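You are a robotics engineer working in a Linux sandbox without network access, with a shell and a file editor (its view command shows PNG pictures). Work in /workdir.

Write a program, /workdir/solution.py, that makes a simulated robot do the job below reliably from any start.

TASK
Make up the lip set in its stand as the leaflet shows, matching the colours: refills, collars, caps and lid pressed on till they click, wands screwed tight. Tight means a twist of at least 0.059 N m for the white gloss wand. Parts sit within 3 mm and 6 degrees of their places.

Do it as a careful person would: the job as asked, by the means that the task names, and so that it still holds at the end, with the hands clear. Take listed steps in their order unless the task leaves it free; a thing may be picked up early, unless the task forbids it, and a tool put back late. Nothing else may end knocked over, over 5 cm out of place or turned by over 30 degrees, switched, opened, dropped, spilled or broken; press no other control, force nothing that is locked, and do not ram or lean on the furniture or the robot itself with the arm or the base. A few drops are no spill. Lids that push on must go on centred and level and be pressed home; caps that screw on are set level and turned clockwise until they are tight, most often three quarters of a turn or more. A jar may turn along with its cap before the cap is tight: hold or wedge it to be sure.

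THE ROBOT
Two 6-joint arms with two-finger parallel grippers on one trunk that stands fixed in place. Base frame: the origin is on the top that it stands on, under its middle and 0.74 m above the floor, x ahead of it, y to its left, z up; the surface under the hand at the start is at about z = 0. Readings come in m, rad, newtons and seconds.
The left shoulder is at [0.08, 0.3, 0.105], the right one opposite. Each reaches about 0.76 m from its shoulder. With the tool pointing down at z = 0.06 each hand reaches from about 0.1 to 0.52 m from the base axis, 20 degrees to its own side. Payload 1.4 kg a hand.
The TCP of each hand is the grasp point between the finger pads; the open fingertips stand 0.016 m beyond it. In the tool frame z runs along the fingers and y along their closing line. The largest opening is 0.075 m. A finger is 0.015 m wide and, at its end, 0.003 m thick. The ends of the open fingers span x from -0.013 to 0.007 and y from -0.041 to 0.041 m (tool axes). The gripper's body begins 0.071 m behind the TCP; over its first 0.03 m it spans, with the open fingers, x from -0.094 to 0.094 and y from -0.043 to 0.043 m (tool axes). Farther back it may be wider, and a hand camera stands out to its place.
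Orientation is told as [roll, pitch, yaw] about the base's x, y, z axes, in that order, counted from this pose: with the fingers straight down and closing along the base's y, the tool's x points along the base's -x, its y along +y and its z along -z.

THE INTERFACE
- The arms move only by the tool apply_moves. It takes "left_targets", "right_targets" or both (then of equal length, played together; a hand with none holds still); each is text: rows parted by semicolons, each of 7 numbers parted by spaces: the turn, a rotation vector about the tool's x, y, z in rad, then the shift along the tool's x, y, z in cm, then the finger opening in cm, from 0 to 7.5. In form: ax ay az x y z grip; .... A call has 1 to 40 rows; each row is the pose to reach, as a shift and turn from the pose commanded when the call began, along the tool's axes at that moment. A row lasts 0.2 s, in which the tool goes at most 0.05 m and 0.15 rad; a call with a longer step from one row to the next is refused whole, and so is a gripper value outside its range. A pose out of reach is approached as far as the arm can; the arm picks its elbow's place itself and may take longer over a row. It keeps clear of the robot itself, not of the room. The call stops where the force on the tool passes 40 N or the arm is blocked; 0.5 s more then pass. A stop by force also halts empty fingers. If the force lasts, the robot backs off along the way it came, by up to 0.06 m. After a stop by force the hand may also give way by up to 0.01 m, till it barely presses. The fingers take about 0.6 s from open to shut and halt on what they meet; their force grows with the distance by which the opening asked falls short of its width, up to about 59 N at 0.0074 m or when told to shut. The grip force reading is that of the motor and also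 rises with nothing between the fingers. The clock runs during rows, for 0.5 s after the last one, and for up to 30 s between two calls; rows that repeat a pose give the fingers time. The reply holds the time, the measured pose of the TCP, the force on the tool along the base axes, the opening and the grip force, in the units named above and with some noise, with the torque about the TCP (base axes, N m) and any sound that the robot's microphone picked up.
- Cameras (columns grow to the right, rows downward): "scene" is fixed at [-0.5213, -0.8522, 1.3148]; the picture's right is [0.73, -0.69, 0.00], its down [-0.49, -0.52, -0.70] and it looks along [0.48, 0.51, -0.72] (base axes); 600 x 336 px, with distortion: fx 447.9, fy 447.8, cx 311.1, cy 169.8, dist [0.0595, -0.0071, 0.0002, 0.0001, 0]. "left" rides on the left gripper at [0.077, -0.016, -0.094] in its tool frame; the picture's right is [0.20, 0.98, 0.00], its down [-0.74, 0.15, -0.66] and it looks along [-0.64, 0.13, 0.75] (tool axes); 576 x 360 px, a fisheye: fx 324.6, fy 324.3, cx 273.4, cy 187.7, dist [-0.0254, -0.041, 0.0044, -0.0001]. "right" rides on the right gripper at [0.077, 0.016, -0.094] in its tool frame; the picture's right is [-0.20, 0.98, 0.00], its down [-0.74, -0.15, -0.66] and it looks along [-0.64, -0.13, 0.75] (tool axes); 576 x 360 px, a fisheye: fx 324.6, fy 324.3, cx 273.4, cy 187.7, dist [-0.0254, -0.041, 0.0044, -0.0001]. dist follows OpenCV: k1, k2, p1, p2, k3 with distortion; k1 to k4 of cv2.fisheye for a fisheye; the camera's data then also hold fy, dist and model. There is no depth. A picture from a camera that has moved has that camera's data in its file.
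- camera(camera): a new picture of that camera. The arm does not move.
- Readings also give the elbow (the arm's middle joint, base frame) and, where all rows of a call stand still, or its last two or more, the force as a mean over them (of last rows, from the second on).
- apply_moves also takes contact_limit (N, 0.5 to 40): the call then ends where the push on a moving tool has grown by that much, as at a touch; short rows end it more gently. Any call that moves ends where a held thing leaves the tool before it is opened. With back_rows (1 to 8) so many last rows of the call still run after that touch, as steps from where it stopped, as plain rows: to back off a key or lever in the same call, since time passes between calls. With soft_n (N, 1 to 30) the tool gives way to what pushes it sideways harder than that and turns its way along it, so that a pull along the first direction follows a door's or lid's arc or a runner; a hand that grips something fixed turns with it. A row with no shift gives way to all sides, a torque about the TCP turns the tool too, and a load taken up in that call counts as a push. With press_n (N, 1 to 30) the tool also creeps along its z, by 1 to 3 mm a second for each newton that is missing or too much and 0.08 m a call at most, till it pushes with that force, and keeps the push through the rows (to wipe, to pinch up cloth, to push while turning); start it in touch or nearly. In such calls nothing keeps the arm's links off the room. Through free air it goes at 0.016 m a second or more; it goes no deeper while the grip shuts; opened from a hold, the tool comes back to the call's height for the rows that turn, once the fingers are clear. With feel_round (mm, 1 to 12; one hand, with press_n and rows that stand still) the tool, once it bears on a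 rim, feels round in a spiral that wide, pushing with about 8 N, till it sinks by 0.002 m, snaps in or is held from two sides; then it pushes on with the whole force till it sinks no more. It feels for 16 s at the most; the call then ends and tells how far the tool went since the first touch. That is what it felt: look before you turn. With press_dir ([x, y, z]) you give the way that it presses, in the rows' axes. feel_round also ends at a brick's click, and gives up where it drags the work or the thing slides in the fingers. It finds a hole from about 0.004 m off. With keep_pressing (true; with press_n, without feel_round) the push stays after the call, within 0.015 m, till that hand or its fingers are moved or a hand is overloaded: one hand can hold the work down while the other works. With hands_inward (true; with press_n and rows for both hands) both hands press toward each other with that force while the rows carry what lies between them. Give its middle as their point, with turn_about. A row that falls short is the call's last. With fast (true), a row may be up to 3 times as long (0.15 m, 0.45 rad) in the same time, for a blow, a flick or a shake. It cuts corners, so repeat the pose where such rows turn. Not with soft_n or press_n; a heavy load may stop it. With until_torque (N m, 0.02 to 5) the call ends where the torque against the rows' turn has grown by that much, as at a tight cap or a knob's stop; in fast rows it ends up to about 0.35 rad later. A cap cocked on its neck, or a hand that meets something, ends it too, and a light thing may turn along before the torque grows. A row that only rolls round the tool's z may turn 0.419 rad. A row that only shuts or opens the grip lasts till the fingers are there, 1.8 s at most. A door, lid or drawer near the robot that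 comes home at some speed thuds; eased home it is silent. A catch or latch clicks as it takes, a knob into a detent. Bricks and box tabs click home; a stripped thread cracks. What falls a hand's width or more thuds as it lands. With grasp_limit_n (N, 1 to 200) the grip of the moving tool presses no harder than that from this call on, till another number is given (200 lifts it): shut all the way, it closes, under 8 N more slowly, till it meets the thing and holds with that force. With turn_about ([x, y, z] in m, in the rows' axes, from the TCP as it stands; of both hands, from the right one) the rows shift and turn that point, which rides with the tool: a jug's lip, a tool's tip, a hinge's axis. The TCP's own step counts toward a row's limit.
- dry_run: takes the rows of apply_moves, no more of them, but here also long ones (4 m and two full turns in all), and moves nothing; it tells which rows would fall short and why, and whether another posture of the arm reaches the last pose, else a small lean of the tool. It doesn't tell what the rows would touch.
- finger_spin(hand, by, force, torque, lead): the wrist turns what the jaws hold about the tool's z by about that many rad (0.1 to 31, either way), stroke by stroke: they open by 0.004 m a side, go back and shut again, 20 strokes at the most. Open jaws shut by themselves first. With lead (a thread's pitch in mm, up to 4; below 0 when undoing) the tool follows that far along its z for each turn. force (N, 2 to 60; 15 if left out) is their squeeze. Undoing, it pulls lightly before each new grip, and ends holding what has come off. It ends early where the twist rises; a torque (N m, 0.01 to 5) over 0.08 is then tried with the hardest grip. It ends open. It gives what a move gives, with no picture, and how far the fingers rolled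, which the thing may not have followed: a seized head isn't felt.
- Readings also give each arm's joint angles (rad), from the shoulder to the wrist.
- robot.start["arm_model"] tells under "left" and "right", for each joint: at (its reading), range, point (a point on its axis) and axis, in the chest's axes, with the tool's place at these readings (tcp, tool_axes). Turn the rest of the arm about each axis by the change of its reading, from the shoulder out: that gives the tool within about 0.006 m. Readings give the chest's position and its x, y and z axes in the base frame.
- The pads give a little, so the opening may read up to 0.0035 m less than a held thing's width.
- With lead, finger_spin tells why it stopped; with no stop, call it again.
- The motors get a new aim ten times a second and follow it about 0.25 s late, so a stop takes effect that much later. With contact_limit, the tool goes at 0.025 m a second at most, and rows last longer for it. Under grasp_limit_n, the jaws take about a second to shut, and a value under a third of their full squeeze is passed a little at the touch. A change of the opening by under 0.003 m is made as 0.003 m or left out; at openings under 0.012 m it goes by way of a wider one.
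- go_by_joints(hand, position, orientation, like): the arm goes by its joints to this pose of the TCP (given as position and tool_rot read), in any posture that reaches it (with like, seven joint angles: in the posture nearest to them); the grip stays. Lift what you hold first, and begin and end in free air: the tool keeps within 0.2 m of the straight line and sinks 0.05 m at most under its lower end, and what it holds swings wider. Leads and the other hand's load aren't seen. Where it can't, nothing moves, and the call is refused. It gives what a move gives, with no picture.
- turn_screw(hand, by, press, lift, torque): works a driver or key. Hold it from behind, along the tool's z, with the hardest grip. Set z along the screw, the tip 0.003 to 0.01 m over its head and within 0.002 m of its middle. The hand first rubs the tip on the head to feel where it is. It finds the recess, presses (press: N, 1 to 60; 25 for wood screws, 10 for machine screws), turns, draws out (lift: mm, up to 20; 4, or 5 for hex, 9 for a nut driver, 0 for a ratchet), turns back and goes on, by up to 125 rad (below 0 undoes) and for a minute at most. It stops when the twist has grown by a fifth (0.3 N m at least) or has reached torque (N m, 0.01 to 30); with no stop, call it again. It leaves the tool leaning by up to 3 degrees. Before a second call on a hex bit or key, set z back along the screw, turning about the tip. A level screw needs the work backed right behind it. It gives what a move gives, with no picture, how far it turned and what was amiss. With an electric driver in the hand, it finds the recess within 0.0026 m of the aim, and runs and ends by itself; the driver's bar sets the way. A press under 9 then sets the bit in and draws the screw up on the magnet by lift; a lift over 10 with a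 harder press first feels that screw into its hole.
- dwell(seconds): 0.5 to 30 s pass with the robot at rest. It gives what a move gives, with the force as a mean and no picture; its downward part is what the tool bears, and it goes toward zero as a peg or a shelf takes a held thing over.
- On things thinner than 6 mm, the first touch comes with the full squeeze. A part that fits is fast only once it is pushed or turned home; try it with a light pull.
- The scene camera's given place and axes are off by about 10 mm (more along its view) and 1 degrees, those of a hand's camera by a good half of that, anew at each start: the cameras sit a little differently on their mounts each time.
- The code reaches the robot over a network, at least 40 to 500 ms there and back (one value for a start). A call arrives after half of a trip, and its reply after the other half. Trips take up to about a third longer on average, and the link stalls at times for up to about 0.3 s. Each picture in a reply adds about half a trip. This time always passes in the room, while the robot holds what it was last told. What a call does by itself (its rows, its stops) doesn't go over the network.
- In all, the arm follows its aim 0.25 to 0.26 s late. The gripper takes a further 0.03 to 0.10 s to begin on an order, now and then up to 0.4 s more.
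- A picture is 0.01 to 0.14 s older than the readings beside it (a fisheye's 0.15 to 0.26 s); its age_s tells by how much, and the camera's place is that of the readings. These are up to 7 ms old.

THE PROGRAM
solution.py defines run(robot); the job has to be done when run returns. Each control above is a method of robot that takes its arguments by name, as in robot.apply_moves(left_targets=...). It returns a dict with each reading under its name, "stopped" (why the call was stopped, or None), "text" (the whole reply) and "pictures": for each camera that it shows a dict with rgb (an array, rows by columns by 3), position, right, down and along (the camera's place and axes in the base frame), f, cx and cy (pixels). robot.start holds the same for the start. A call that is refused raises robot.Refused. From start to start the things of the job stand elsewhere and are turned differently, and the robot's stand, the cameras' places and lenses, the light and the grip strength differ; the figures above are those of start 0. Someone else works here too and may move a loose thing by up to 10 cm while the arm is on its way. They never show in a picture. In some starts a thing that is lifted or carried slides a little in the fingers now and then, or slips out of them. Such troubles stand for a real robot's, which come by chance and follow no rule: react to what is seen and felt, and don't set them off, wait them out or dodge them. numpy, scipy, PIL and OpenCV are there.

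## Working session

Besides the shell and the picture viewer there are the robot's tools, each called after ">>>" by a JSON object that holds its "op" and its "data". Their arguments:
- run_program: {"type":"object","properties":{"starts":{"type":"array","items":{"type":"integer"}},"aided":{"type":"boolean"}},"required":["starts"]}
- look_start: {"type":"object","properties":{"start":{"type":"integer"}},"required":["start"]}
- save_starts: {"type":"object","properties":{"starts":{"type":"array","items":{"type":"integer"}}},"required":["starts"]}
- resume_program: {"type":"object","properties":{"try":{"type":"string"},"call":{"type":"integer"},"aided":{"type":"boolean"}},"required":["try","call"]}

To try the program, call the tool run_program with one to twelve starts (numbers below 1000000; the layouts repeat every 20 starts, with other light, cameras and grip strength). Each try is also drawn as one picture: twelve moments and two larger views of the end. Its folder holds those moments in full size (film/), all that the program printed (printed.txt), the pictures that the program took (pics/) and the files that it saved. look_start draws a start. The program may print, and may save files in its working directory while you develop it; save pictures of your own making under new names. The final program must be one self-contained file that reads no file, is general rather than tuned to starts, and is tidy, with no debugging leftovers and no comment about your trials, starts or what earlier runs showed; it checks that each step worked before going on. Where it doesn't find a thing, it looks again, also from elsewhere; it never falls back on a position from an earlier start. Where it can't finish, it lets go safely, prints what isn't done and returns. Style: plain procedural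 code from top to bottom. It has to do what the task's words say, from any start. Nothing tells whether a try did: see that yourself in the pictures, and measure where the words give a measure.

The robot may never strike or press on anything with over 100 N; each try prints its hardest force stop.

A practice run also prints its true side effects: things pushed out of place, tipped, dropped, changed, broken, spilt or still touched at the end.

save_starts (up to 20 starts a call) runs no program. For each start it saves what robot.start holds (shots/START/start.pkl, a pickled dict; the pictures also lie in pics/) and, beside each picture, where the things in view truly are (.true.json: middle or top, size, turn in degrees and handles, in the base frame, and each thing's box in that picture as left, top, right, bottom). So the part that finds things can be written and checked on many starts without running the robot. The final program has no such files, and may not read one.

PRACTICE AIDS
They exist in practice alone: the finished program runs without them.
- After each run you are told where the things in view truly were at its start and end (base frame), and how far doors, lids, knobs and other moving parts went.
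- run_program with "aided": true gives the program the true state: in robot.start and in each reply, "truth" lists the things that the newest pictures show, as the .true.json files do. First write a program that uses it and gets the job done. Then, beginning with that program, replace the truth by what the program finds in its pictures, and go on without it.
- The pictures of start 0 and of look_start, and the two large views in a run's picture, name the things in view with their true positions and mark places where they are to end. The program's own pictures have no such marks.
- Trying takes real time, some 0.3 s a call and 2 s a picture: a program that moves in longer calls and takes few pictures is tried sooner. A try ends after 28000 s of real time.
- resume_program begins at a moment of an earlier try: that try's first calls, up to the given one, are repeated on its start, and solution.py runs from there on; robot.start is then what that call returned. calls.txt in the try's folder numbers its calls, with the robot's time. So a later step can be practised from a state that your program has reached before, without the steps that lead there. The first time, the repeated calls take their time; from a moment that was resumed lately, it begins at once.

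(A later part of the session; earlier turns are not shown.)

>>> {"op": "run_program", "data": {"starts": [70,71,72,73,74,75,76,78], "aided": true}}

```text
start 70: the program ran to its end; ended at 1938 s after 1060 calls; force stops 0; side effects: none; picture: runs/031_start70/film.png
truly, at the start (base frame, m): stone lip set stand middle [0.247, 0.023, 0.015], turned -173.0 degrees; red lipstick case middle [0.208, 0.173, 0.026], turned 89.0 degrees; pink lipstick case middle [0.209, 0.297, 0.026], turned 89.0 degrees; purple lipstick case middle [0.209, 0.235, 0.026], turned 89.0 degrees; orange gloss tube middle [0.286, -0.25, 0.044], turned 84.0 degrees; brown gloss tube middle [0.279, -0.312, 0.044], turned 84.0 degrees; teal gloss tube middle [0.292, -0.189, 0.044], turned 84.0 degrees; green balm pot middle [0.235, 0.354, 0.02], turned 89.0 degrees; red lipstick refill middle [0.279, 0.234, 0.029], turned 89.0 degrees; gold lipstick cap middle [0.349, 0.296, 0.032], turned 89.0 degrees; pink lipstick refill middle [0.278, 0.172, 0.029], turned 89.0 degrees; gold lipstick cap middle [0.349, 0.234, 0.032], turned 89.0 degrees; purple lipstick refill middle [0.279, 0.296, 0.029], turned 89.0 degrees; gold lipstick cap middle [0.348, 0.172, 0.032], turned 89.0 degrees; gold gloss collar middle [0.223, -0.181, 0.01], turned 84.0 degrees; white gloss wand middle [0.364, -0.196, 0.05], turned 84.0 degrees
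truly, at the end (base frame, m): stone lip set stand middle [0.247, 0.023, 0.015], turned -173.0 degrees; red lipstick case middle [0.325, 0.061, 0.035], turned 7.0 degrees; pink lipstick case middle [0.274, 0.054, 0.035], turned 7.0 degrees; purple lipstick case middle [0.222, 0.048, 0.035], turned 98.0 degrees; orange gloss tube middle [0.332, 0.006, 0.045], turned -176.0 degrees; brown gloss tube middle [0.28, -0.001, 0.045], turned -175.0 degrees; teal gloss tube middle [0.229, -0.007, 0.045], turned -176.0 degrees; green balm pot middle [0.168, 0.013, 0.035], turned -83.0 degrees; gold lipstick cap middle [0.325, 0.061, 0.071], turned 49.0 degrees; gold lipstick cap middle [0.274, 0.054, 0.071], turned 55.0 degrees; gold lipstick cap middle [0.222, 0.048, 0.071], turned 57.0 degrees; gold gloss collar middle [0.332, 0.006, 0.069], turned 95.0 degrees; white gloss wand middle [0.229, -0.007, 0.069], turned 121.0 degrees; gold gloss collar middle [0.28, -0.001, 0.069], turned 95.0 degrees; white gloss wand middle [0.332, 0.006, 0.069], turned 121.0 degrees; gold gloss collar middle [0.229, -0.007, 0.069], turned -180.0 degrees
tube at the orange pocket: the orange tube cannot be fitted as it is held
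tube at the orange pocket: the white stand is not where it was
tube at the brown pocket: the white stand is not where it was
collar at the brown pocket: the gold collar is not where it was
collar at the teal pocket: the white stand is not where it was
wand at the orange pocket: the white wand cannot be fitted as it is held
wand at the orange pocket: the white stand is not where it was
screwing the wand at the brown pocket: the white stand is not where it was
case at the pink pocket: the white stand is not where it was
pot at the green pocket: the white stand is not where it was
The lip set is made up.

start 71: the program ran to its end; ended at 1668 s after 955 calls; force stops 0; side effects: none; picture: runs/031_start71/film.png
truly, at the start (base frame, m): stone lip set stand middle [0.291, 0.02, 0.015], turned 178.0 degrees; red lipstick case middle [0.258, 0.182, 0.026], turned 89.0 degrees; pink lipstick case middle [0.259, 0.306, 0.026], turned 89.0 degrees; purple lipstick case middle [0.259, 0.244, 0.026], turned 89.0 degrees; orange gloss tube middle [0.341, -0.24, 0.044], turned 86.0 degrees; brown gloss tube middle [0.337, -0.302, 0.044], turned 86.0 degrees; teal gloss tube middle [0.345, -0.178, 0.044], turned 86.0 degrees; green balm pot middle [0.285, 0.363, 0.02], turned 89.0 degrees; red lipstick refill middle [0.329, 0.243, 0.029], turned 89.0 degrees; gold lipstick cap middle [0.399, 0.304, 0.032], turned 89.0 degrees; pink lipstick refill middle [0.328, 0.181, 0.029], turned 89.0 degrees; gold lipstick cap middle [0.399, 0.242, 0.032], turned 89.0 degrees; purple lipstick refill middle [0.329, 0.305, 0.029], turned 89.0 degrees; gold lipstick cap middle [0.398, 0.18, 0.032], turned 89.0 degrees; gold gloss collar middle [0.275, -0.174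, 0.01], turned 86.0 degrees; white gloss wand middle [0.417, -0.183, 0.05], turned 86.0 degrees
truly, at the end (base frame, m): stone lip set stand middle [0.291, 0.02, 0.015], turned 178.0 degrees; red lipstick case middle [0.374, 0.044, 0.035], turned 88.0 degrees; pink lipstick case middle [0.323, 0.047, 0.035], turned 87.0 degrees; purple lipstick case middle [0.271, 0.049, 0.035], turned 88.0 degrees; orange gloss tube middle [0.372, -0.011, 0.045], turned 174.0 degrees; brown gloss tube middle [0.32, -0.009, 0.045], turned 174.0 degrees; teal gloss tube middle [0.268, -0.007, 0.045], turned 175.0 degrees; green balm pot middle [0.211, 0.023, 0.035], turned 88.0 degrees; gold lipstick cap middle [0.374, 0.044, 0.071], turned 49.0 degrees; gold lipstick cap middle [0.323, 0.047, 0.071], turned 55.0 degrees; gold lipstick cap middle [0.271, 0.049, 0.071], turned 58.0 degrees; white gloss wand middle [0.372, -0.011, 0.069], turned 108.0 degrees; gold gloss collar middle [0.32, -0.009, 0.069], turned 116.0 degrees; white gloss wand middle [0.32, -0.009, 0.069], turned 123.0 degrees; gold gloss collar middle [0.268, -0.007, 0.069], turned 139.0 degrees; white gloss wand middle [0.268, -0.007, 0.069], turned 140.0 degrees
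collar at the teal pocket: the white stand is not where it was
case at the purple pocket: the purple case is not where it was
The lip set is made up.

start 72: the program ran to its end; ended at 1807 s after 1050 calls; force stops 0; side effects: none; picture: runs/031_start72/film.png
truly, at the start (base frame, m): stone lip set stand middle [0.337, -0.039, 0.015], turned 148.0 degrees; red lipstick case middle [0.308, 0.132, 0.026], turned 90.0 degrees; pink lipstick case middle [0.308, 0.256, 0.026], turned 90.0 degrees; purple lipstick case middle [0.308, 0.194, 0.026], turned 90.0 degrees; orange gloss tube middle [0.386, -0.318, 0.044], turned 83.0 degrees; brown gloss tube middle [0.378, -0.379, 0.044], turned 83.0 degrees; teal gloss tube middle [0.393, -0.256, 0.044], turned 83.0 degrees; green balm pot middle [0.333, 0.313, 0.02], turned 90.0 degrees; red lipstick refill middle [0.378, 0.194, 0.029], turned 90.0 degrees; gold lipstick cap middle [0.448, 0.256, 0.032], turned 90.0 degrees; pink lipstick refill middle [0.378, 0.132, 0.029], turned 90.0 degrees; gold lipstick cap middle [0.448, 0.194, 0.032], turned 90.0 degrees; purple lipstick refill middle [0.378, 0.256, 0.029], turned 90.0 degrees; gold lipstick cap middle [0.448, 0.132, 0.032], turned 90.0 degrees; gold gloss collar middle [0.324, -0.247, 0.01], turned 83.0 degrees; white gloss wand middle [0.465, -0.265, 0.05], turned 83.0 degrees
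truly, at the end (base frame, m): stone lip set stand middle [0.337, -0.039, 0.015], turned 148.0 degrees; purple lipstick case middle [0.334, -0.004, 0.035], turned 58.0 degrees; orange gloss tube middle [0.392, -0.106, 0.045], turned 145.0 degrees; brown gloss tube middle [0.348, -0.079, 0.045], turned 146.0 degrees; teal gloss tube middle [0.304, -0.051, 0.045], turned 145.0 degrees; green balm pot middle [0.27, 0.003, 0.035], turned 58.0 degrees; gold lipstick cap middle [0.422, -0.059, 0.071], turned 32.0 degrees; gold lipstick cap middle [0.378, -0.032, 0.071], turned 59.0 degrees; gold lipstick cap middle [0.334, -0.004, 0.071], turned 66.0 degrees; gold gloss collar middle [0.392, -0.106, 0.069], turned 100.0 degrees; white gloss wand middle [0.392, -0.106, 0.069], turned 106.0 degrees; gold gloss collar middle [0.348, -0.079, 0.069], turned 117.0 degrees; white gloss wand middle [0.348, -0.079, 0.069], turned 122.0 degrees; gold gloss collar middle [0.304, -0.051, 0.069], turned 144.0 degrees; white gloss wand middle [0.304, -0.051, 0.069], turned 140.0 degrees; gold balm lid middle [0.27, 0.003, 0.049], turned 22.0 degrees
tube at the orange pocket: the white stand is not where it was
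collar at the teal pocket: the white stand is not where it was
screwing the wand at the orange pocket: the white stand is not where it was
case at the red pocket: the white stand is not where it was
case at the purple pocket: the white stand is not where it was
The lip set is made up.

start 73: the program ran to its end; ended at 1909 s after 1035 calls; force stops 0; side effects: none; picture: runs/031_start73/film.png
truly, at the start (base frame, m): stone lip set stand middle [0.23, 0.034, 0.015], turned 161.0 degrees; red lipstick case middle [0.215, 0.224, 0.026], turned 87.0 degrees; pink lipstick case middle [0.222, 0.347, 0.026], turned 87.0 degrees; purple lipstick case middle [0.218, 0.286, 0.026], turned 87.0 degrees; orange gloss tube middle [0.291, -0.203, 0.044], turned 92.0 degrees; brown gloss tube middle [0.293, -0.265, 0.044], turned 92.0 degrees; teal gloss tube middle [0.289, -0.141, 0.044], turned 92.0 degrees; green balm pot middle [0.25, 0.403, 0.02], turned 87.0 degrees; red lipstick refill middle [0.288, 0.282, 0.029], turned 87.0 degrees; gold lipstick cap middle [0.361, 0.34, 0.032], turned 87.0 degrees; pink lipstick refill middle [0.284, 0.22, 0.029], turned 87.0 degrees; gold lipstick cap middle [0.358, 0.278, 0.032], turned 87.0 degrees; purple lipstick refill middle [0.291, 0.343, 0.029], turned 87.0 degrees; gold lipstick cap middle [0.354, 0.216, 0.032], turned 87.0 degrees; white gloss wand middle [0.361, -0.138, 0.05], turned 92.0 degrees; gold gloss collar middle [0.221, -0.205, 0.01], turned 92.0 degrees
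truly, at the end (base frame, m): stone lip set stand middle [0.23, 0.034, 0.015], turned 161.0 degrees; purple lipstick case middle [0.218, 0.067, 0.035], turned 161.0 degrees; orange gloss tube middle [0.298, -0.019, 0.045], turned 158.0 degrees; brown gloss tube middle [0.249, -0.002, 0.045], turned 159.0 degrees; teal gloss tube middle [0.2, 0.014, 0.045], turned 159.0 degrees; green balm pot middle [0.154, 0.059, 0.035], turned 71.0 degrees; gold lipstick cap middle [0.218, 0.067, 0.071], turned 47.0 degrees; gold gloss collar middle [0.298, -0.019, 0.069], turned 107.0 degrees; white gloss wand middle [0.298, -0.019, 0.069], turned 110.0 degrees; gold gloss collar middle [0.249, -0.002, 0.069], turned 135.0 degrees; white gloss wand middle [0.249, -0.002, 0.069], turned 129.0 degrees; gold gloss collar middle [0.2, 0.014, 0.069], turned 165.0 degrees; white gloss wand middle [0.2, 0.014, 0.069], turned 146.0 degrees; gold balm lid middle [0.154, 0.059, 0.049], turned 19.0 degrees; dark lipstick tray middle [0.29, 0.313, 0.007], turned -93.0 degrees; lilac t-shirt middle [0.288, 0.641, 0.04], its own corners (two of the hem, then the upper outer ends) [[0.293, 0.722, 0.007], [0.311, 0.646, 0.006], [0.19, 0.625, 0.006], [0.361, 0.702, 0.008]], the middle of its top edge [0.235, 0.549, 0.007], 17% lying open
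wand at the brown pocket: the white stand is not where it was
wand at the teal pocket: the white wand cannot be fitted as it is held
wand at the teal pocket: the white stand is not where it was
case at the red pocket: the white stand is not where it was
refill at the purple pocket: the white stand is not where it was
The lip set is made up.

start 74: the program ran to its end; ended at 2001 s after 1246 calls; force stops 0; side effects: none; picture: runs/031_start74/film.png
truly, at the start (base frame, m): stone lip set stand middle [0.265, -0.178, 0.015], turned 11.0 degrees; red lipstick case middle [0.272, 0.021, 0.026], turned 91.0 degrees; pink lipstick case middle [0.27, 0.145, 0.026], turned 91.0 degrees; purple lipstick case middle [0.271, 0.083, 0.026], turned 91.0 degrees; orange gloss tube middle [0.336, -0.396, 0.044], turned 91.0 degrees; brown gloss tube middle [0.337, -0.458, 0.044], turned 91.0 degrees; teal gloss tube middle [0.334, -0.334, 0.044], turned 91.0 degrees; green balm pot middle [0.295, 0.202, 0.02], turned 91.0 degrees; red lipstick refill middle [0.341, 0.084, 0.029], turned 91.0 degrees; gold lipstick cap middle [0.41, 0.146, 0.032], turned 91.0 degrees; pink lipstick refill middle [0.342, 0.022, 0.029], turned 91.0 degrees; gold lipstick cap middle [0.411, 0.084, 0.032], turned 91.0 degrees; purple lipstick refill middle [0.34, 0.145, 0.029], turned 91.0 degrees; gold lipstick cap middle [0.412, 0.022, 0.032], turned 91.0 degrees; gold gloss collar middle [0.264, -0.336, 0.01], turned 91.0 degrees; white gloss wand middle [0.406, -0.333, 0.05], turned 91.0 degrees
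truly, at the end (base frame, m): stone lip set stand middle [0.265, -0.178, 0.015], turned 11.0 degrees; red lipstick case middle [0.19, -0.222, 0.035], turned 101.0 degrees; pink lipstick case middle [0.242, -0.212, 0.035], turned 11.0 degrees; purple lipstick case middle [0.292, -0.202, 0.035], turned 11.0 degrees; orange gloss tube middle [0.179, -0.167, 0.045], turned 98.0 degrees; brown gloss tube middle [0.23, -0.157, 0.045], turned 98.0 degrees; teal gloss tube middle [0.281, -0.147, 0.045], turned 98.0 degrees; green balm pot middle [0.344, -0.163, 0.035], turned -79.0 degrees; gold lipstick cap middle [0.19, -0.222, 0.071], turned 105.0 degrees; gold lipstick cap middle [0.242, -0.212, 0.071], turned 30.0 degrees; gold lipstick cap middle [0.292, -0.202, 0.071], turned 100.0 degrees; gold gloss collar middle [0.179, -0.167, 0.069], turned 129.0 degrees; white gloss wand middle [0.179, -0.167, 0.069], turned 145.0 degrees; gold gloss collar middle [0.23, -0.157, 0.069], turned 156.0 degrees; white gloss wand middle [0.23, -0.157, 0.069], turned 143.0 degrees; gold gloss collar middle [0.281, -0.147, 0.069], turned 159.0 degrees
collar at the brown pocket: the white stand is not where it was
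screwing the wand at the orange pocket: the white stand is not where it was
wand at the teal pocket: the white wand is stuck on its way
refill at the pink pocket: the white stand is not where it was
cap at the red pocket: the gold cap cannot be fitted as it is held
cap at the red pocket: the gold cap did not click
cap at the red pocket: the gold cap did not click
cap at the red pocket: the gold cap is not where it was
The lip set is made up.

start 75: the program ran to its end; ended at 1295 s after 829 calls; force stops 0; side effects: none; picture: runs/031_start75/film.png
truly, at the start (base frame, m): stone lip set stand middle [0.436, -0.042, 0.015], turned -102.0 degrees; red lipstick case middle [0.309, 0.15, 0.026], turned 88.0 degrees; pink lipstick case middle [0.313, 0.274, 0.026], turned 88.0 degrees; purple lipstick case middle [0.311, 0.212, 0.026], turned 88.0 degrees; orange gloss tube middle [0.397, -0.305, 0.044], turned 93.0 degrees; brown gloss tube middle [0.4, -0.367, 0.044], turned 93.0 degrees; teal gloss tube middle [0.394, -0.243, 0.044], turned 93.0 degrees; green balm pot middle [0.34, 0.33, 0.02], turned 88.0 degrees; red lipstick refill middle [0.381, 0.209, 0.029], turned 88.0 degrees; gold lipstick cap middle [0.453, 0.269, 0.032], turned 88.0 degrees; pink lipstick refill middle [0.379, 0.147, 0.029], turned 88.0 degrees; gold lipstick cap middle [0.451, 0.207, 0.032], turned 88.0 degrees; purple lipstick refill middle [0.383, 0.271, 0.029], turned 88.0 degrees; gold lipstick cap middle [0.449, 0.145, 0.032], turned 88.0 degrees; gold gloss collar middle [0.324, -0.246, 0.01], turned 93.0 degrees; white gloss wand middle [0.466, -0.239, 0.05], turned 93.0 degrees
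truly, at the end (base frame, m): stone lip set stand middle [0.436, -0.042, 0.015], turned -102.0 degrees; red lipstick case middle [0.309, 0.15, 0.026], turned 88.0 degrees; pink lipstick case middle [0.313, 0.274, 0.026], turned 88.0 degrees; purple lipstick case middle [0.311, 0.212, 0.026], turned 88.0 degrees; orange gloss tube middle [0.48, 0.033, 0.045], turned -105.0 degrees; brown gloss tube middle [0.47, -0.018, 0.045], turned -102.0 degrees; teal gloss tube middle [0.46, -0.069, 0.045], turned 78.0 degrees; green balm pot middle [0.34, 0.33, 0.02], turned 88.0 degrees; red lipstick refill middle [0.381, 0.209, 0.029], turned 88.0 degrees; gold lipstick cap middle [0.453, 0.269, 0.032], turned 88.0 degrees; pink lipstick refill middle [0.379, 0.147, 0.029], turned 88.0 degrees; gold lipstick cap middle [0.451, 0.207, 0.032], turned 88.0 degrees; purple lipstick refill middle [0.383, 0.271, 0.029], turned 88.0 degrees; gold lipstick cap middle [0.449, 0.145, 0.032], turned 88.0 degrees; gold gloss collar middle [0.48, 0.033, 0.069], turned 151.0 degrees; white gloss wand middle [0.48, 0.033, 0.069], turned 120.0 degrees
tube at the orange pocket: the orange tube is stuck on its way
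tube at the brown pocket: the brown tube cannot be fitted as it is held
tube at the brown pocket: the white stand is not where it was
collar at the orange pocket: the gold collar is not where it was
wand at the brown pocket: the white wand is stuck on its way
wand at the brown pocket: the white wand is stuck on its way
wand at the brown pocket: the white wand is stuck on its way
wand at the brown pocket: the white wand is stuck on its way
wand at the brown pocket: the white wand is stuck on its way
wand at the brown pocket: the white wand is stuck on its way
wand at the brown pocket: the white wand is stuck on its way
wand at the brown pocket: the white wand is stuck on its way
clearing the hands: the white wand does not come down
Not done: wand at the brown pocket; screwing the wand at the brown pocket; wand at the teal pocket; screwing the wand at the teal pocket; case at the red pocket; case at the pink pocket; case at the purple pocket; refill at the red pocket; refill at the pink pocket; refill at the purple pocket; cap at the red pocket; cap at the pink pocket; cap at the purple pocket; pot at the green pocket; lid at the green pocket

start 76: the program ran to its end; ended at 1814 s after 1044 calls; force stops 0; side effects: none; picture: runs/031_start76/film.png
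truly, at the start (base frame, m): stone lip set stand middle [0.316, 0.056, 0.015], turned -81.0 degrees; red lipstick case middle [0.272, 0.237, 0.026], turned 94.0 degrees; pink lipstick case middle [0.264, 0.36, 0.026], turned 94.0 degrees; purple lipstick case middle [0.268, 0.299, 0.026], turned 94.0 degrees; orange gloss tube middle [0.337, -0.192, 0.044], turned 92.0 degrees; brown gloss tube middle [0.339, -0.254, 0.044], turned 92.0 degrees; teal gloss tube middle [0.334, -0.13, 0.044], turned 92.0 degrees; green balm pot middle [0.285, 0.419, 0.02], turned 94.0 degrees; red lipstick refill middle [0.338, 0.303, 0.029], turned 94.0 degrees; gold lipstick cap middle [0.404, 0.37, 0.032], turned 94.0 degrees; pink lipstick refill middle [0.342, 0.241, 0.029], turned 94.0 degrees; gold lipstick cap middle [0.408, 0.308, 0.032], turned 94.0 degrees; purple lipstick refill middle [0.334, 0.365, 0.029], turned 94.0 degrees; gold lipstick cap middle [0.412, 0.246, 0.032], turned 94.0 degrees; gold gloss collar middle [0.264, -0.133, 0.01], turned 92.0 degrees; white gloss wand middle [0.406, -0.127, 0.05], turned 92.0 degrees
truly, at the end (base frame, m): stone lip set stand middle [0.316, 0.056, 0.015], turned -81.0 degrees; red lipstick case middle [0.275, 0.132, 0.035], turned 9.0 degrees; pink lipstick case middle [0.284, 0.081, 0.035], turned -80.0 degrees; purple lipstick case middle [0.292, 0.029, 0.035], turned 9.0 degrees; orange gloss tube middle [0.33, 0.142, 0.045], turned -174.0 degrees; brown gloss tube middle [0.339, 0.09, 0.045], turned 98.0 degrees; teal gloss tube middle [0.347, 0.039, 0.045], turned 97.0 degrees; green balm pot middle [0.33, -0.023, 0.035], turned 9.0 degrees; gold lipstick cap middle [0.284, 0.081, 0.071], turned 50.0 degrees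; gold lipstick cap middle [0.292, 0.029, 0.071], turned 50.0 degrees; gold gloss collar middle [0.33, 0.142, 0.069], turned 122.0 degrees; white gloss wand middle [0.33, 0.142, 0.069], turned 109.0 degrees; gold gloss collar middle [0.339, 0.09, 0.069], turned 120.0 degrees; white gloss wand middle [0.339, 0.09, 0.069], turned 131.0 degrees; gold gloss collar middle [0.347, 0.039, 0.069], turned 126.0 degrees; white gloss wand middle [0.347, 0.039, 0.069], turned 133.0 degrees
collar at the teal pocket: the white stand is not where it was
screwing the wand at the orange pocket: the white stand is not where it was
screwing the wand at the teal pocket: the white stand is not where it was
case at the pink pocket: the pink case is not where it was
refill at the pink pocket: the white stand is not where it was
refill at the purple pocket: the white stand is not where it was
The lip set is made up.

start 78: the program ran to its end; ended at 2060 s after 1250 calls; force stops 0; side effects: none; picture: runs/031_start78/film.png
truly, at the start (base frame, m): stone lip set stand middle [0.313, -0.007, 0.015], turned 76.0 degrees; red lipstick case middle [0.321, 0.173, 0.026], turned 93.0 degrees; pink lipstick case middle [0.316, 0.297, 0.026], turned 93.0 degrees; purple lipstick case middle [0.319, 0.235, 0.026], turned 93.0 degrees; orange gloss tube middle [0.38, -0.251, 0.044], turned 88.0 degrees; brown gloss tube middle [0.378, -0.313, 0.044], turned 88.0 degrees; teal gloss tube middle [0.383, -0.189, 0.044], turned 88.0 degrees; green balm pot middle [0.338, 0.355, 0.02], turned 93.0 degrees; red lipstick refill middle [0.388, 0.238, 0.029], turned 93.0 degrees; gold lipstick cap middle [0.456, 0.303, 0.032], turned 93.0 degrees; pink lipstick refill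 middle [0.391, 0.176, 0.029], turned 93.0 degrees; gold lipstick cap middle [0.458, 0.241, 0.032], turned 93.0 degrees; purple lipstick refill middle [0.386, 0.3, 0.029], turned 93.0 degrees; gold lipstick cap middle [0.461, 0.179, 0.032], turned 93.0 degrees; gold gloss collar middle [0.313, -0.187, 0.01], turned 88.0 degrees; white gloss wand middle [0.455, -0.192, 0.05], turned 88.0 degrees
truly, at the end (base frame, m): stone lip set stand middle [0.313, -0.007, 0.015], turned 76.0 degrees; red lipstick case middle [0.321, -0.094, 0.035], turned -14.0 degrees; purple lipstick case middle [0.346, 0.007, 0.035], turned -14.0 degrees; orange gloss tube middle [0.266, -0.08, 0.045], turned 164.0 degrees; brown gloss tube middle [0.279, -0.029, 0.045], turned 164.0 degrees; teal gloss tube middle [0.291, 0.021, 0.045], turned 164.0 degrees; green balm pot middle [0.333, 0.07, 0.035], turned 76.0 degrees; gold lipstick cap middle [0.346, 0.007, 0.071], turned 63.0 degrees; gold gloss collar middle [0.266, -0.08, 0.069], turned 108.0 degrees; white gloss wand middle [0.266, -0.08, 0.069], turned 118.0 degrees; gold gloss collar middle [0.279, -0.029, 0.069], turned 125.0 degrees; white gloss wand middle [0.279, -0.029, 0.069], turned 130.0 degrees; gold gloss collar middle [0.291, 0.021, 0.069], turned 142.0 degrees; white gloss wand middle [0.291, 0.021, 0.069], turned 143.0 degrees; gold balm lid middle [0.333, 0.07, 0.049], turned 23.0 degrees; lilac t-shirt middle [0.388, 0.591, 0.04], its own corners (two of the hem, then the upper outer ends) [[0.393, 0.672, 0.007], [0.411, 0.596, 0.006], [0.29, 0.575, 0.006], [0.461, 0.652, 0.008]], the middle of its top edge [0.335, 0.499, 0.007], 17% lying open
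tube at the orange pocket: the white stand is not where it was
screwing the wand at the orange pocket: the white stand is not where it was
screwing the wand at the orange pocket: the white stand is not where it was
wand at the brown pocket: the white stand is not where it was
screwing the wand at the teal pocket: the white stand is not where it was
refill at the pink pocket: the pink refill cannot be fitted as it is held
cap at the red pocket: the gold cap cannot be fitted as it is held
cap at the red pocket: the gold cap is not where it was
cap at the red pocket: the gold cap did not click
cap at the red pocket: the gold cap did not click
cap at the pink pocket: the white stand is not where it was
cap at the purple pocket: the white stand is not where it was
The lip set is made up.
```

```bash
cd /workdir && cp old/final_v1.py solution.py && python t23.py $(ls runs | grep '^031') | cut -d'|' -f1 | cut -c1-250
```

```text
031_start70 [1060 1938s] c 8 0.07 0.20; 8 0.07 0.27; 8 0.08 0.26 
031_start71 [955 1668s] ch 8 0.08 0.29; 8 0.10 0.33; 8 0.09 0.29 
031_start72 [1050 1807s] c 8 0.11 0.23; 8 0.10 0.25; 8 0.08 0.24 
031_start73 [1035 1909s] c 8 0.11 0.24; 8 0.06 0.20; 8 0.08 0.24 
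031_start74 [1246 2001s] c collar inhand[0, 72, 0, -1, 0, 0]@220; 8 0.09 0.24; 8 0.10 0.25; wand inhand[4, -77, 0, 4, 0, 1]@515; 8 0.08 0.25 
031_start75 [829 1294s] ch 8 0.09 0.31; wand att3@606 
031_start76 [1044 1814s] c 8 0.09 0.24; 8 0.10 0.23; 8 0.09 0.24; refill inhand[-4, -90, 1, 1, 0, 0]@804 
031_start78 [1250 2060s] c 8 0.10 0.24; 8 0.08 0.22; 8 0.08 0.20 
tube [25] z [0.21 0.3  0.76 1.39 1.49] sup [0.63 0.69 0.8 ]
collar [24] z [-0.83 -0.03  0.49  0.92  1.07] sup [0.62 0.66 0.81]
wand [30  0  0  1] z [-2.4  -1.44 -0.9  -0.4  -0.38] sup [0.66 0.71 0.83]
case [20  1] z [0.09 0.39 0.82 1.45 1.59] sup [0.61 0.65 0.74]
refill [17  4] z [-0.91  0.03  0.33  0.94  1.19] sup [0.57 0.63 0.74]
cap [24  1] z [-2.01 -1.16 -0.59  0.19  0.64] sup [0.63 0.69 0.82]
pot [6 1] z [-0.32 -0.27  0.16  0.58  0.91] sup [0.52 0.54 0.58]
lid [7] z [-0.46 -0.27  0.25  0.83  0.87] sup [0.58 0.62 0.87]
```

```bash
cd /workdir && ls && ls src && wc -l src/* && ls runs | tail -30 && cat mk.sh final.sh
```

```text
body.py
calls.py
cols.pkl
crop.py
det1.pkl
det2.pkl
e10.py
e11.py
e12.py
e13.py
e14.py
e15.py
e16.py
e17.py
e18.py
e19.py
e20.py
e6.py
e7.py
e8.py
e9.py
ed.py
ends.py
exlib.py
final.sh
fingers.pkl
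fingers.py
kin.py
lay.py
lint.py
mk.sh
moved.py
o1.txt
o2.txt
off.py
old
partba.py
pics
raw.py
rows.pkl
runs
sheet.py
shots
solution.py
src
standba.pkl
standba.py
start0
svy.pkl
t1.py
t10.py
t11.py
t12.py
t13.py
t14.py
t15.py
t16.py
t17.py
t18.py
t19.out
t19.py
t2.py
t20.py
t21.py
t21a.out
t21b.out
t22.py
t23.py
t24.py
t25.py
t26.py
t27.py
t28.py
t29.py
t3.py
t30.py
t31.py
t32.py
t33.py
t4.py
t5.py
t6.py
t7.py
t8.py
t9.py
tones.pkl
tones2.pkl
v
vis0.py
a_base.py
b_move.py
c_see.py
d_plan.py
dev.py
e_find.py
f_work.py
layouts.py
   316 src/a_base.py
   178 src/b_move.py
   356 src/c_see.py
   155 src/d_plan.py
    87 src/dev.py
   315 src/e_find.py
   450 src/f_work.py
     1 src/layouts.py
  1858 total
028_start64
028_start65
028_start66
028_start67
028_start68
028_start69
029_start43
029_start48
029_start50
029_start54
029_start56
029_start57
029_start58
029_start59
029_start65
029_start66
030_start43
030_start48
030_start56
030_start58
030_start65
030_start66
031_start70
031_start71
031_start72
031_start73
031_start74
031_start75
031_start76
031_start78
#!/bin/bash
cat src/[a-z]_*.py src/dev.py src/layouts.py $1 > solution.py && python -m pyflakes solution.py 2>/dev/null | grep -i undefined; python -c "import ast;ast.parse(open('solution.py').read())"
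#!/bin/bash
cat src/[a-z]_*.py | grep -v '# dev$' > ${1:-solution.py}
```

```bash
cd /workdir && cat src/a_base.py src/b_move.py
```

```text
"""Makes up the lip set in its stand, in the order of the leaflet.

The hand cameras find the parts. One Kalman filter holds the places of all things together with
the errors of both arms and cameras, and every picture corrects it by the things' edges.
Lengths are in m and angles in rad, except in the tables marked mm.
"""
from itertools import permutations, product
from types import SimpleNamespace as Bag

import cv2
import numpy as np
from numpy.linalg import inv, norm
from scipy.spatial import ConvexHull
from scipy.spatial.transform import Rotation

MM = 1e-3
DEG = np.pi / 180
UP = np.array([0, 0, 1.])

# ---------------------------------------------------------------- the things (mm)

# Each kind is a stack of pieces: form, two half widths (box) or two radii (round), foot, top, colour.
# The upper rims are rounded and are given at the height where they show.
PIECES = {
    'stand': [('box', 110, 55, 0, 30, 'white')],
    'tube': [('box', 8.9, 8.9, 0, 58, 'own'), ('round', 6, 6, 58, 77.5, 'white')],
    'collar': [('round', 9, 9, 0, 9.5, 'gold')],
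    'wand': [('round', 2, 2, 0, 44, 'white'), ('round', 9, 9, 44, 77.4, 'white')],
    'case': [('box', 10.9, 10.9, 0, 30, 'own'), ('round', 8.7, 8.7, 30, 41.2, 'gold')],
    'refill': [('round', 6.2, 6.2, 0, 28, 'grey'), ('round', 5.3, 5.3, 28, 37, 'own'),
               ('round', 5.3, 4.7, 37, 43, 'own'), ('round', 4.7, 2.7, 43, 47.5, 'own')],
    'cap': [('round', 11.45, 11.45, 0, 52.5, 'gold')],
    'pot': [('box', 18.9, 18.9, 0, 22, 'own'), ('round', 16.3, 16.3, 22, 29.5, 'own')],
    'lid': [('round', 19.9, 19.9, 0, 13.5, 'gold')],
}
BORES = {'tube': 3.4, 'collar': 6.3, 'case': 6.4, 'pot': 15}
COLOURS = {'tube': ('orange', 'brown', 'teal'), 'case': ('red', 'pink', 'purple'),
           'refill': ('red', 'pink', 'purple'), 'pot': ('green',)}
# The stand's pockets by colour: middle and width; its colour marks: middle.
POCKETS = {'orange': (-82, 28, 19.2), 'brown': (-30, 28, 19.2), 'teal': (22, 28, 19.2),
           'red': (-82, -28, 23.2), 'pink': (-30, -28, 23.2), 'purple': (22, -28, 23.2),
           'green': (80, 0, 39.2)}
MARKS = list(product((-82, -30, 22), (12.5, -45.5)))
TRAY = 5 * MM
SQUARE = ('tube', 'case', 'pot')
# Where a part is gripped: the fingertips' height over its foot, and its width there.
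GRIPS = {'tube': (42, 18), 'collar': (2.2, 18), 'wand': (60, 18), 'case': (21, 22), 'refill': (18, 12.6),
         'cap': (34, 23), 'pot': (13, 38), 'lid': (3.5, 40)}
# How a part goes onto its holder, in the leaflet's order: the height of the holder's mouth, the way from there to
# the seat, the room that its foot needs over the mouth, how far back from the middle and with what lean (rad) it is
# set down, the hardest push (N), whether it goes round the mouth or into it, and whether it clicks home.
FITS = {kind: Bag(holder=holder, mouth=mouth * MM, depth=depth * MM, over=over * MM, back=back * MM,
                  lean=lean, push=push, ring=ring, clicks=clicks)
        for kind, holder, mouth, depth, over, back, lean, push, ring, clicks in (
            ('tube', 'stand', 30, 24, 15, 2.7, .12, 3, False, False),
            ('collar', 'tube', 78, 20, 15, 1.5, .15, 33, True, True),
            ('wand', 'tube', 78, 54, 12, 0, 0, 3, False, False),
            ('case', 'stand', 30, 16, 15, 2.7, .11, 3, False, False),
            ('refill', 'case', 42, 12, 15, 1.5, .15, 27, False, True),
            ('cap', 'case', 42, 12, 44, 1.5, .08, 21, True, True),
            ('pot', 'stand', 30, 10, 15, 2.5, .07, 3, False, False),
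            ('lid', 'pot', 30, 8, 15, 1.5, .08, 24, True, True))}
# The length of a wand's thread, and the twist (N m) that counts as tight.
THREAD, TIGHT = 5 * MM, .059

# ---------------------------------------------------------------- the robot

DOWN = np.diag([-1., 1., -1.])
AXES = (2, 1, 1, 1, 0, 2)
LINKS = np.array([[.02, 0, 0], [0, 0, .264], [.245, 0, .06], [0, 0, -.074], [0, 0, 0], [-.044, 0, -.1663]])
LOWEST = np.array([-2.58, -1.53, -1.15, -3.106, -1.535, -2.059])
HIGHEST = np.array([2.58, 2.05, 1.483, -.035, 1.535, 2.059])
STIFFNESS = np.array([80., 80., 80., 10., 10., 10.])
# How far the aim has to lead a joint against its friction, going down and going up.
LEAD = np.array([[-.006, -.024, -.018, -.016, -.015, -.018], [.007, .018, .013, .015, .015, .018]])
PLAY = np.array([3.7, 1.5, 1.5, 2.2, 2.2, 1.2]) * 1e-3
# The filter's entries for one arm.
FOOT, MOUNT, JOINTS, DRIFT = slice(0, 6), slice(6, 12), slice(12, 36), slice(30, 36)
DRIFT_SPREAD = .007
PAD = np.array([-.003, 0, .011])
ARM_SPREAD = np.r_[.008, .008, .002, [.003] * 3, [.007] * 3, [.006] * 3,
                   [.015] * 3, [.04] * 3, [.012] * 6, PLAY * .5, [DRIFT_SPREAD] * 6]

world = Bag()


class Setback(Exception):
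    """A step did not work."""


# ---------------------------------------------------------------- geometry

def about(axis, angle):
    rot, i, j = np.eye(3), (axis + 1) % 3, (axis + 2) % 3
    rot[i, i] = rot[j, j] = np.cos(angle)
    rot[j, i], rot[i, j] = np.sin(angle), -np.sin(angle)
    return rot


def pose(at=(0, 0, 0), rot=np.eye(3)):
    out = np.eye(4)
    out[:3, :3], out[:3, 3] = rot, at
    return out


def upright(at, yaw):
    return pose(at, about(2, yaw))


def raised(frame, height):
    return pose((0, 0, height)) @ frame


def twist(six):
    return pose(six[3:], Rotation.from_rotvec(six[:3]).as_matrix())


def untwist(frame):
    return np.r_[Rotation.from_matrix(frame[:3, :3]).as_rotvec(), frame[:3, 3]]


def skew(v):
    return np.array([[0, -v[2], v[1]], [v[2], 0, -v[0]], [-v[1], v[0], 0]])


def adjoint(frame):
    out = np.zeros((6, 6))
    out[:3, :3] = out[3:, 3:] = frame[:3, :3]
    out[3:, :3] = skew(frame[:3, 3]) @ frame[:3, :3]
    return out


def mapped(frame, points):
    return np.asarray(points) @ frame[:3, :3].T + frame[:3, 3]


def yaw_of(frame):
    return np.arctan2(-frame[0, 1], frame[1, 1])


def wrapped(angle, period=2 * np.pi):
    return (angle + period / 2) % period - period / 2


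def hull(points):
    return np.unique(np.round(ConvexHull(points).equations, 7), axis=0)


def hides(planes, eye, points, margin):
    """Which points a convex solid, grown by margin, hides from the eye."""
    along = (points - eye) @ planes[:, :3].T
    cut = (margin - planes[:, :3] @ eye - planes[:, 3]) / np.where(along == 0, 1e-12, along)
    enter = np.where(along < 0, cut, -np.inf).max(1)
    leave = np.where(along >= 0, cut, np.inf).min(1)
    return (enter < leave) & (enter < 1) & (leave > 0)


# ---------------------------------------------------------------- kinematics

def chain(arm, q):
    """The tool's pose and the joints' screw axes."""
    rot, at, screws = np.eye(3), arm.shoulder, []
    for axis, link, angle in zip(AXES, LINKS, q):
        screws.append(np.r_[rot[:, axis], skew(at) @ rot[:, axis]])
        rot = rot @ about(axis, angle)
        at = at + rot @ link
    return pose(at, rot @ DOWN), np.array(screws).T


def solve_joints(arm, tool):
    rot = tool[:3, :3] @ DOWN
    wrist = tool[:3, 3] - rot @ LINKS[5] - arm.shoulder
    swing = np.arctan2(wrist[1], wrist[0])
    rest = about(2, -swing) @ rot
    pitch = np.arctan2(rest[0, 2], rest[2, 2])
    out = np.hypot(wrist[0], wrist[1]) - LINKS[0, 0] - LINKS[3, 2] * np.sin(pitch)
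    up = wrist[2] - LINKS[3, 2] * np.cos(pitch)
    upper, fore, span = LINKS[1, 2], norm(LINKS[2]), np.hypot(out, up)
    bend = np.arccos(np.clip((upper ** 2 + span ** 2 - fore ** 2) / (2 * upper * span), -1, 1))
    shoulder = np.pi / 2 - np.arctan2(up, out) - bend
    slope = np.arctan2(up - upper * np.cos(shoulder), out - upper * np.sin(shoulder))
    elbow = np.arctan2(LINKS[2, 2], LINKS[2, 0]) - slope - shoulder
    return np.array([swing, shoulder, elbow, pitch - shoulder - elbow,
                     -np.arcsin(rest[1, 2]), np.arctan2(rest[1, 0], rest[1, 1])])


def joint_room(q):
    """How far the joints are from their ends, and the elbow from a stretch at which the arm steers badly."""
    return min((q - LOWEST).min(), (HIGHEST - q).min(), q[2] + .9)


def body_room(arm, tool):
    """How far the hand and its camera keep from the arm's own foot."""
    camera, tcp = (tool @ arm.mount)[:3, 3] - arm.shoulder, tool[:3, 3] - arm.shoulder
    return min(norm(np.r_[camera[:2], max(0, camera[2])]) - .097, norm(tcp[:2]) - .135)


def joint_errors(arm, q):
    """Maps the filter's offsets, gains, plays and drifts to the errors of the joints."""
    return np.hstack([np.eye(6), np.diag(q - [0, .3, 0, -.5, 0, 0]), -np.diag(arm.side_of_play), np.eye(6)])


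def footing(arm):
    return pose(arm.shoulder) @ twist(world.x[arm.slots][FOOT]) @ pose(-arm.shoulder)


def true_joints(arm, q):
    return q + joint_errors(arm, q) @ world.x[arm.slots][JOINTS]


def tool_of(arm):
    """Where the tool truly is."""
    return footing(arm) @ chain(arm, true_joints(arm, arm.q))[0]


def joints_for(arm, tool):
    """The joint readings at which the tool is truly at this pose."""
    q = solve_joints(arm, inv(footing(arm)) @ tool)
    return 2 * q - true_joints(arm, q)


def levers(arm, point):
    """How a point that rides with the tool moves with each joint."""
    screws = chain(arm, true_joints(arm, arm.q))[1]
    return screws[3:] - skew(point) @ screws[:3]


def mount_of(arm):
    return arm.mount @ twist(world.x[arm.slots][MOUNT])


def camera_of(arm):
    return tool_of(arm) @ mount_of(arm)


# ---------------------------------------------------------------- the filter's state

def new_slots(spread):
    count = len(world.x)
    world.x = np.r_[world.x, np.zeros(len(spread))]
    world.cov = np.pad(world.cov, (0, len(spread)))
    world.cov[count:, count:] = np.diag(np.square(spread))
    return slice(count, len(world.x))


def new_arm(name, side):
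    mount = twist(np.array({'left': [-.5993, -.4882, 1.3037, .077, -.016, -.094],
                            'right': [-.5148, -.6328, 1.6899, .077, .016, -.094]}[name]))
    arm = Bag(kind='arm', name=name, side=side, shoulder=np.array([.06, .3 * side, .105]), mount=mount,
              slots=new_slots(ARM_SPREAD), lead=LEAD.copy(), side_of_play=np.zeros(6),
              q=None, opening=.075, held=None, tilt=0., regrip=False)
    world.x[arm.slots][24:30] = PLAY
    return arm


def top_of(kind):
    return PIECES[kind][-1][4] * MM


def label(thing):
    return f'{thing.colour} {thing.kind}'


def place_of(thing):
    if thing is None:
        return np.eye(4)
    if thing.kind == 'arm':
        return tool_of(thing)
    return place_of(thing.parent) @ local_of(thing)


def local_of(thing):
    return thing.local @ twist(world.x[thing.slots])


def attach(thing, parent, local, spread, pivot=None):
    """Lets a thing ride on a parent (None is the table), forgetting what was known of its place."""
    thing.parent, thing.local = parent, local
    world.x[thing.slots] = 0
    world.cov[thing.slots] = 0
    world.cov[:, thing.slots] = 0
    loosen(thing, spread, pivot)


def loosen(thing, spread, pivot=None):
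    """Adds doubt to a thing's place: turns about and shifts along the axes of pivot (in its parent's frame)."""
    to_own = np.eye(6) if pivot is None else adjoint(inv(local_of(thing)) @ pivot)
    world.cov[thing.slots, thing.slots] += to_own @ np.diag(np.square(spread)) @ to_own.T


def rides_on(thing, other):
    while thing is not None and thing is not other:
        thing = getattr(thing, 'parent', None)
    return thing is other


def motion_of(thing):
    """How a thing or tool moves in the room (as a twist) with each of the filter's entries."""
    if thing is None:
        return np.zeros((6, len(world.x)))
    if thing.kind == 'arm':
        out = motion_of(None)
        out[:, thing.slots][:, FOOT] = adjoint(pose(thing.shoulder))
        out[:, thing.slots][:, JOINTS] = chain(thing, true_joints(thing, thing.q))[1] @ joint_errors(thing, thing.q)
        return out
    out = motion_of(thing.parent)
    out[:, thing.slots] += adjoint(place_of(thing))
    return out


def motion_in_view(arm, things):
    """How each thing moves before the arm's camera with each of the filter's entries."""
    camera = camera_of(arm)
    own = motion_of(arm)
    own[:, arm.slots][:, MOUNT] += adjoint(camera)
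    return [adjoint(inv(camera)) @ (motion_of(thing) - own) for thing in things]


# ---------------------------------------------------------------- moving

def unsettle(arm, spread):
    world.cov[arm.slots, arm.slots][DRIFT, DRIFT] += np.diag(np.square(spread * np.ones(6)))


def read(reply):
    """Takes in the readings of both arms. What is known of an arm's errors fades as it moves."""
    world.reply = reply
    for arm in world.arms:
        roll, pitch, yaw = reply[f'{arm.name}_tool_rot']
        arm.reading = pose(reply[f'{arm.name}_position'], about(2, yaw) @ about(1, pitch) @ about(0, roll) @ DOWN)
        q = solve_joints(arm, arm.reading)
        moved = np.zeros(6) if arm.q is None else q - arm.q
        arm.q, arm.gap = q, reply[f'{arm.name}_finger_gap']
        keep = np.exp(-norm(moved) / 2)
        fade = np.ones(len(world.x))
        fade[arm.slots][DRIFT] = keep
        world.x *= fade
        world.cov *= np.outer(fade, fade)
        unsettle(arm, np.hypot(DRIFT_SPREAD * np.sqrt(1 - keep ** 2) * (norm(moved) > .01),
                               np.minimum(.3 * abs(moved), .0012)))
    return reply


def cut_adrift(arm):
    """Notes that the commanded pose is not known, and takes the read one for it."""
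    arm.commanded, arm.aim, arm.adrift = arm.reading, arm.q.copy(), True


def send(arm, aims, **options):
    """Plays joint aims as rows, adding rows where a step would be too long."""
    rows = [arm.aim]
    for aim in np.clip(aims, LOWEST + .002, HIGHEST - .002):
        step = untwist(inv(chain(arm, rows[-1])[0]) @ chain(arm, aim)[0])
        count = int(max(norm(step[:3]) / .13, norm(step[3:]) / .04, abs(aim - rows[-1]).max() / .2)) + 1
        rows += list(np.linspace(rows[-1], aim, count + 1)[1:])
    for first in range(1, len(rows), 40):
        batch = rows[first:first + 40]
        steps = [untwist(inv(arm.commanded) @ chain(arm, q)[0]) for q in batch]
        text = ';'.join(' '.join(f'{v:.5f}' for v in (*step[:3], *100 * step[3:], 100 * arm.opening)) for step in steps)
        reply = read(world.robot.apply_moves(**{f'{arm.name}_targets': text}, **options))
        world.heard += reply['text'].count('snap')
        arm.commanded, arm.aim = chain(arm, batch[-1])[0], batch[-1]
        if 'out of reach' in reply['text']:
            reply['stopped'] = 'out of reach'
        if reply['stopped']:
            cut_adrift(arm)
            unsettle(arm, .003)
            break
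    return reply


def resting_aim(arm, q=None):
    """The aim that pulls no joint either way."""
    return (arm.q if q is None else q) + arm.lead.mean(0)


def follow(arm, path, least=.002):
    """Goes through joint readings, each aim leading by the joint's friction; shorter moves are left out."""
    if abs(np.clip(path[-1], LOWEST, HIGHEST) - path[-1]).max() > .03:
        raise Setback(f'the {arm.name} arm cannot reach there')
    aims, last, way = [], arm.q.copy(), np.zeros(6)
    for q in path:
        moving = abs(q - last) > least
        way = np.where(moving, np.sign(q - last), way)
        last = np.where(moving, q, last)
        aims.append(last + np.choose(way.astype(int) + 1, [arm.lead[0], arm.lead.mean(0), arm.lead[1]]))
    reply = send(arm, aims + aims[-1:] * 2 + [resting_aim(arm, last)])
    arm.side_of_play = np.where(way != 0, way, arm.side_of_play)
    if reply['stopped']:
        raise Setback(f'the {arm.name} arm was stopped: {reply["stopped"]}')
    for j in np.flatnonzero(way):
        row = int(way[j] > 0)
        learnt = arm.lead[row, j] + .4 * np.clip(last[j] - arm.q[j], -.008, .008)
        arm.lead[row, j] = np.clip(learnt, LEAD[row, j] - .015, LEAD[row, j] + .015)


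def line(start, end, step=.02):
    """Poses along a straight line."""
    turn = Rotation.from_matrix(end[:3, :3] @ start[:3, :3].T).as_rotvec()
    shift = end[:3, 3] - start[:3, 3]
    count = int(max(norm(shift) / step, norm(turn) / .12)) + 1
    return [pose(start[:3, 3] + shift * k, Rotation.from_rotvec(turn * k).as_matrix() @ start[:3, :3])
            for k in np.arange(1, count + 1) / count]


def glide(arm, tool, step=.02):
    follow(arm, [joints_for(arm, each) for each in line(tool_of(arm), tool, step)])


def reach(arm, tool, within=1.2 * MM, step=.02):
    """Glides to a pose and corrects until the tool is there."""
    for _ in range(4):
        miss = untwist(inv(tool_of(arm)) @ tool)
        if norm(miss[3:]) < within and norm(miss[:3]) < within * 10:
            break
        glide(arm, tool, step)


def set_fingers(arm, opening, **options):
    arm.opening = opening
    return send(arm, [arm.aim] * 2, **options)


def hand_pose(at, yaw, tilt):
    """The tool at a point, its fingers leaning by tilt away from its camera."""
    return pose(at, about(2, yaw) @ about(1, -tilt) @ DOWN)


def bearing(arm, at):
    return np.arctan2(at[1] - arm.shoulder[1], at[0] - arm.shoulder[0])


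def tilt_of(tool):
    return np.arctan2(-tool[2, 0], -tool[2, 2])


def reachable_pose(arm, at, yaw, tilt):
    """The hand's pose, its fingers leaning outward from the shoulder as far as the joints need."""
    swing, options = bearing(arm, at), []
    for lean in np.arange(0, 50, 2) * DEG:
        tool = pose(at, about(2, swing) @ about(1, -lean) @ hand_pose(at, yaw - swing, tilt)[:3, :3])
        options.append((joint_room(joints_for(arm, tool)), tool))
        if options[-1][0] > .05:
            break
    return max(options, key=lambda option: option[0])[1]


def cruise(arm):
    """The height at which the hand and what it holds pass over everything."""
    return .155 + (max(0, GRIPS[arm.held.kind][0] * MM - .012) if arm.held else 0)


def travel(arm, goal):
    """Goes up, across and down to the goal."""
    start, height = tool_of(arm), cruise(arm)
    ends = []
    for tool in (start, goal):
        out = tool[:3, 3] - arm.shoulder
        ends.append(np.array([bearing(arm, tool[:3, 3]), np.hypot(out[0], out[1]), tool[2, 3],
                              wrapped(yaw_of(tool) - bearing(arm, tool[:3, 3])), tilt_of(tool)]))
    tops = [np.where(np.arange(5) == 2, np.maximum(end, height), end) for end in ends]
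    path = []
    for a, b, step in ((ends[0], tops[0], .025), (tops[0], tops[1], .035), (tops[1], ends[1], .025)):
        count = int(max(norm((b - a)[:3] * [a[1], 1, 1]) / step, abs(b - a)[3:].max() / .12) + .9)
        for swing, out, z, yaw, tilt in np.linspace(a, b, count + 1)[1:]:
            at = np.r_[arm.shoulder[:2] + out * np.array([np.cos(swing), np.sin(swing)]), z]
            path.append(joints_for(arm, reachable_pose(arm, at, swing + yaw, tilt)))
        path += path[-1:]
    follow(arm, path[:-2] + [joints_for(arm, goal)])


def lookout(arm, out, inward, askew):
    """A pose over the table: so far out from the shoulder, swung and then turned inward by so many degrees."""
    swing = -arm.side * inward * DEG
    at = np.r_[arm.shoulder[:2] + out * np.array([np.cos(swing), np.sin(swing)]), cruise(arm) + .015]
    return reachable_pose(arm, at, swing - arm.side * askew * DEG, 0)


def park(arm):
    place = raised(lookout(arm, .22, -35, 0), .02)
    if norm((tool_of(arm) - place)[:3, 3]) > .03:
        travel(arm, reachable_pose(arm, place[:3, 3], yaw_of(place), 0))


def other_arm(arm):
    return world.arms[arm is world.arms[0]]


def take_command(arm):
    """Lifts the hand by its joints, after which the commanded pose is known."""
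    tool = reachable_pose(arm, arm.reading[:3, 3] + [0, 0, .02], yaw_of(arm.reading), 0)
    roll_pitch_yaw = Rotation.from_matrix(tool[:3, :3] @ DOWN).as_euler('xyz')
    read(world.robot.go_by_joints(hand=arm.name, position=tool[:3, 3].tolist(), orientation=roll_pitch_yaw.tolist()))
    arm.commanded, arm.aim, arm.adrift = tool, solve_joints(arm, tool), False
```

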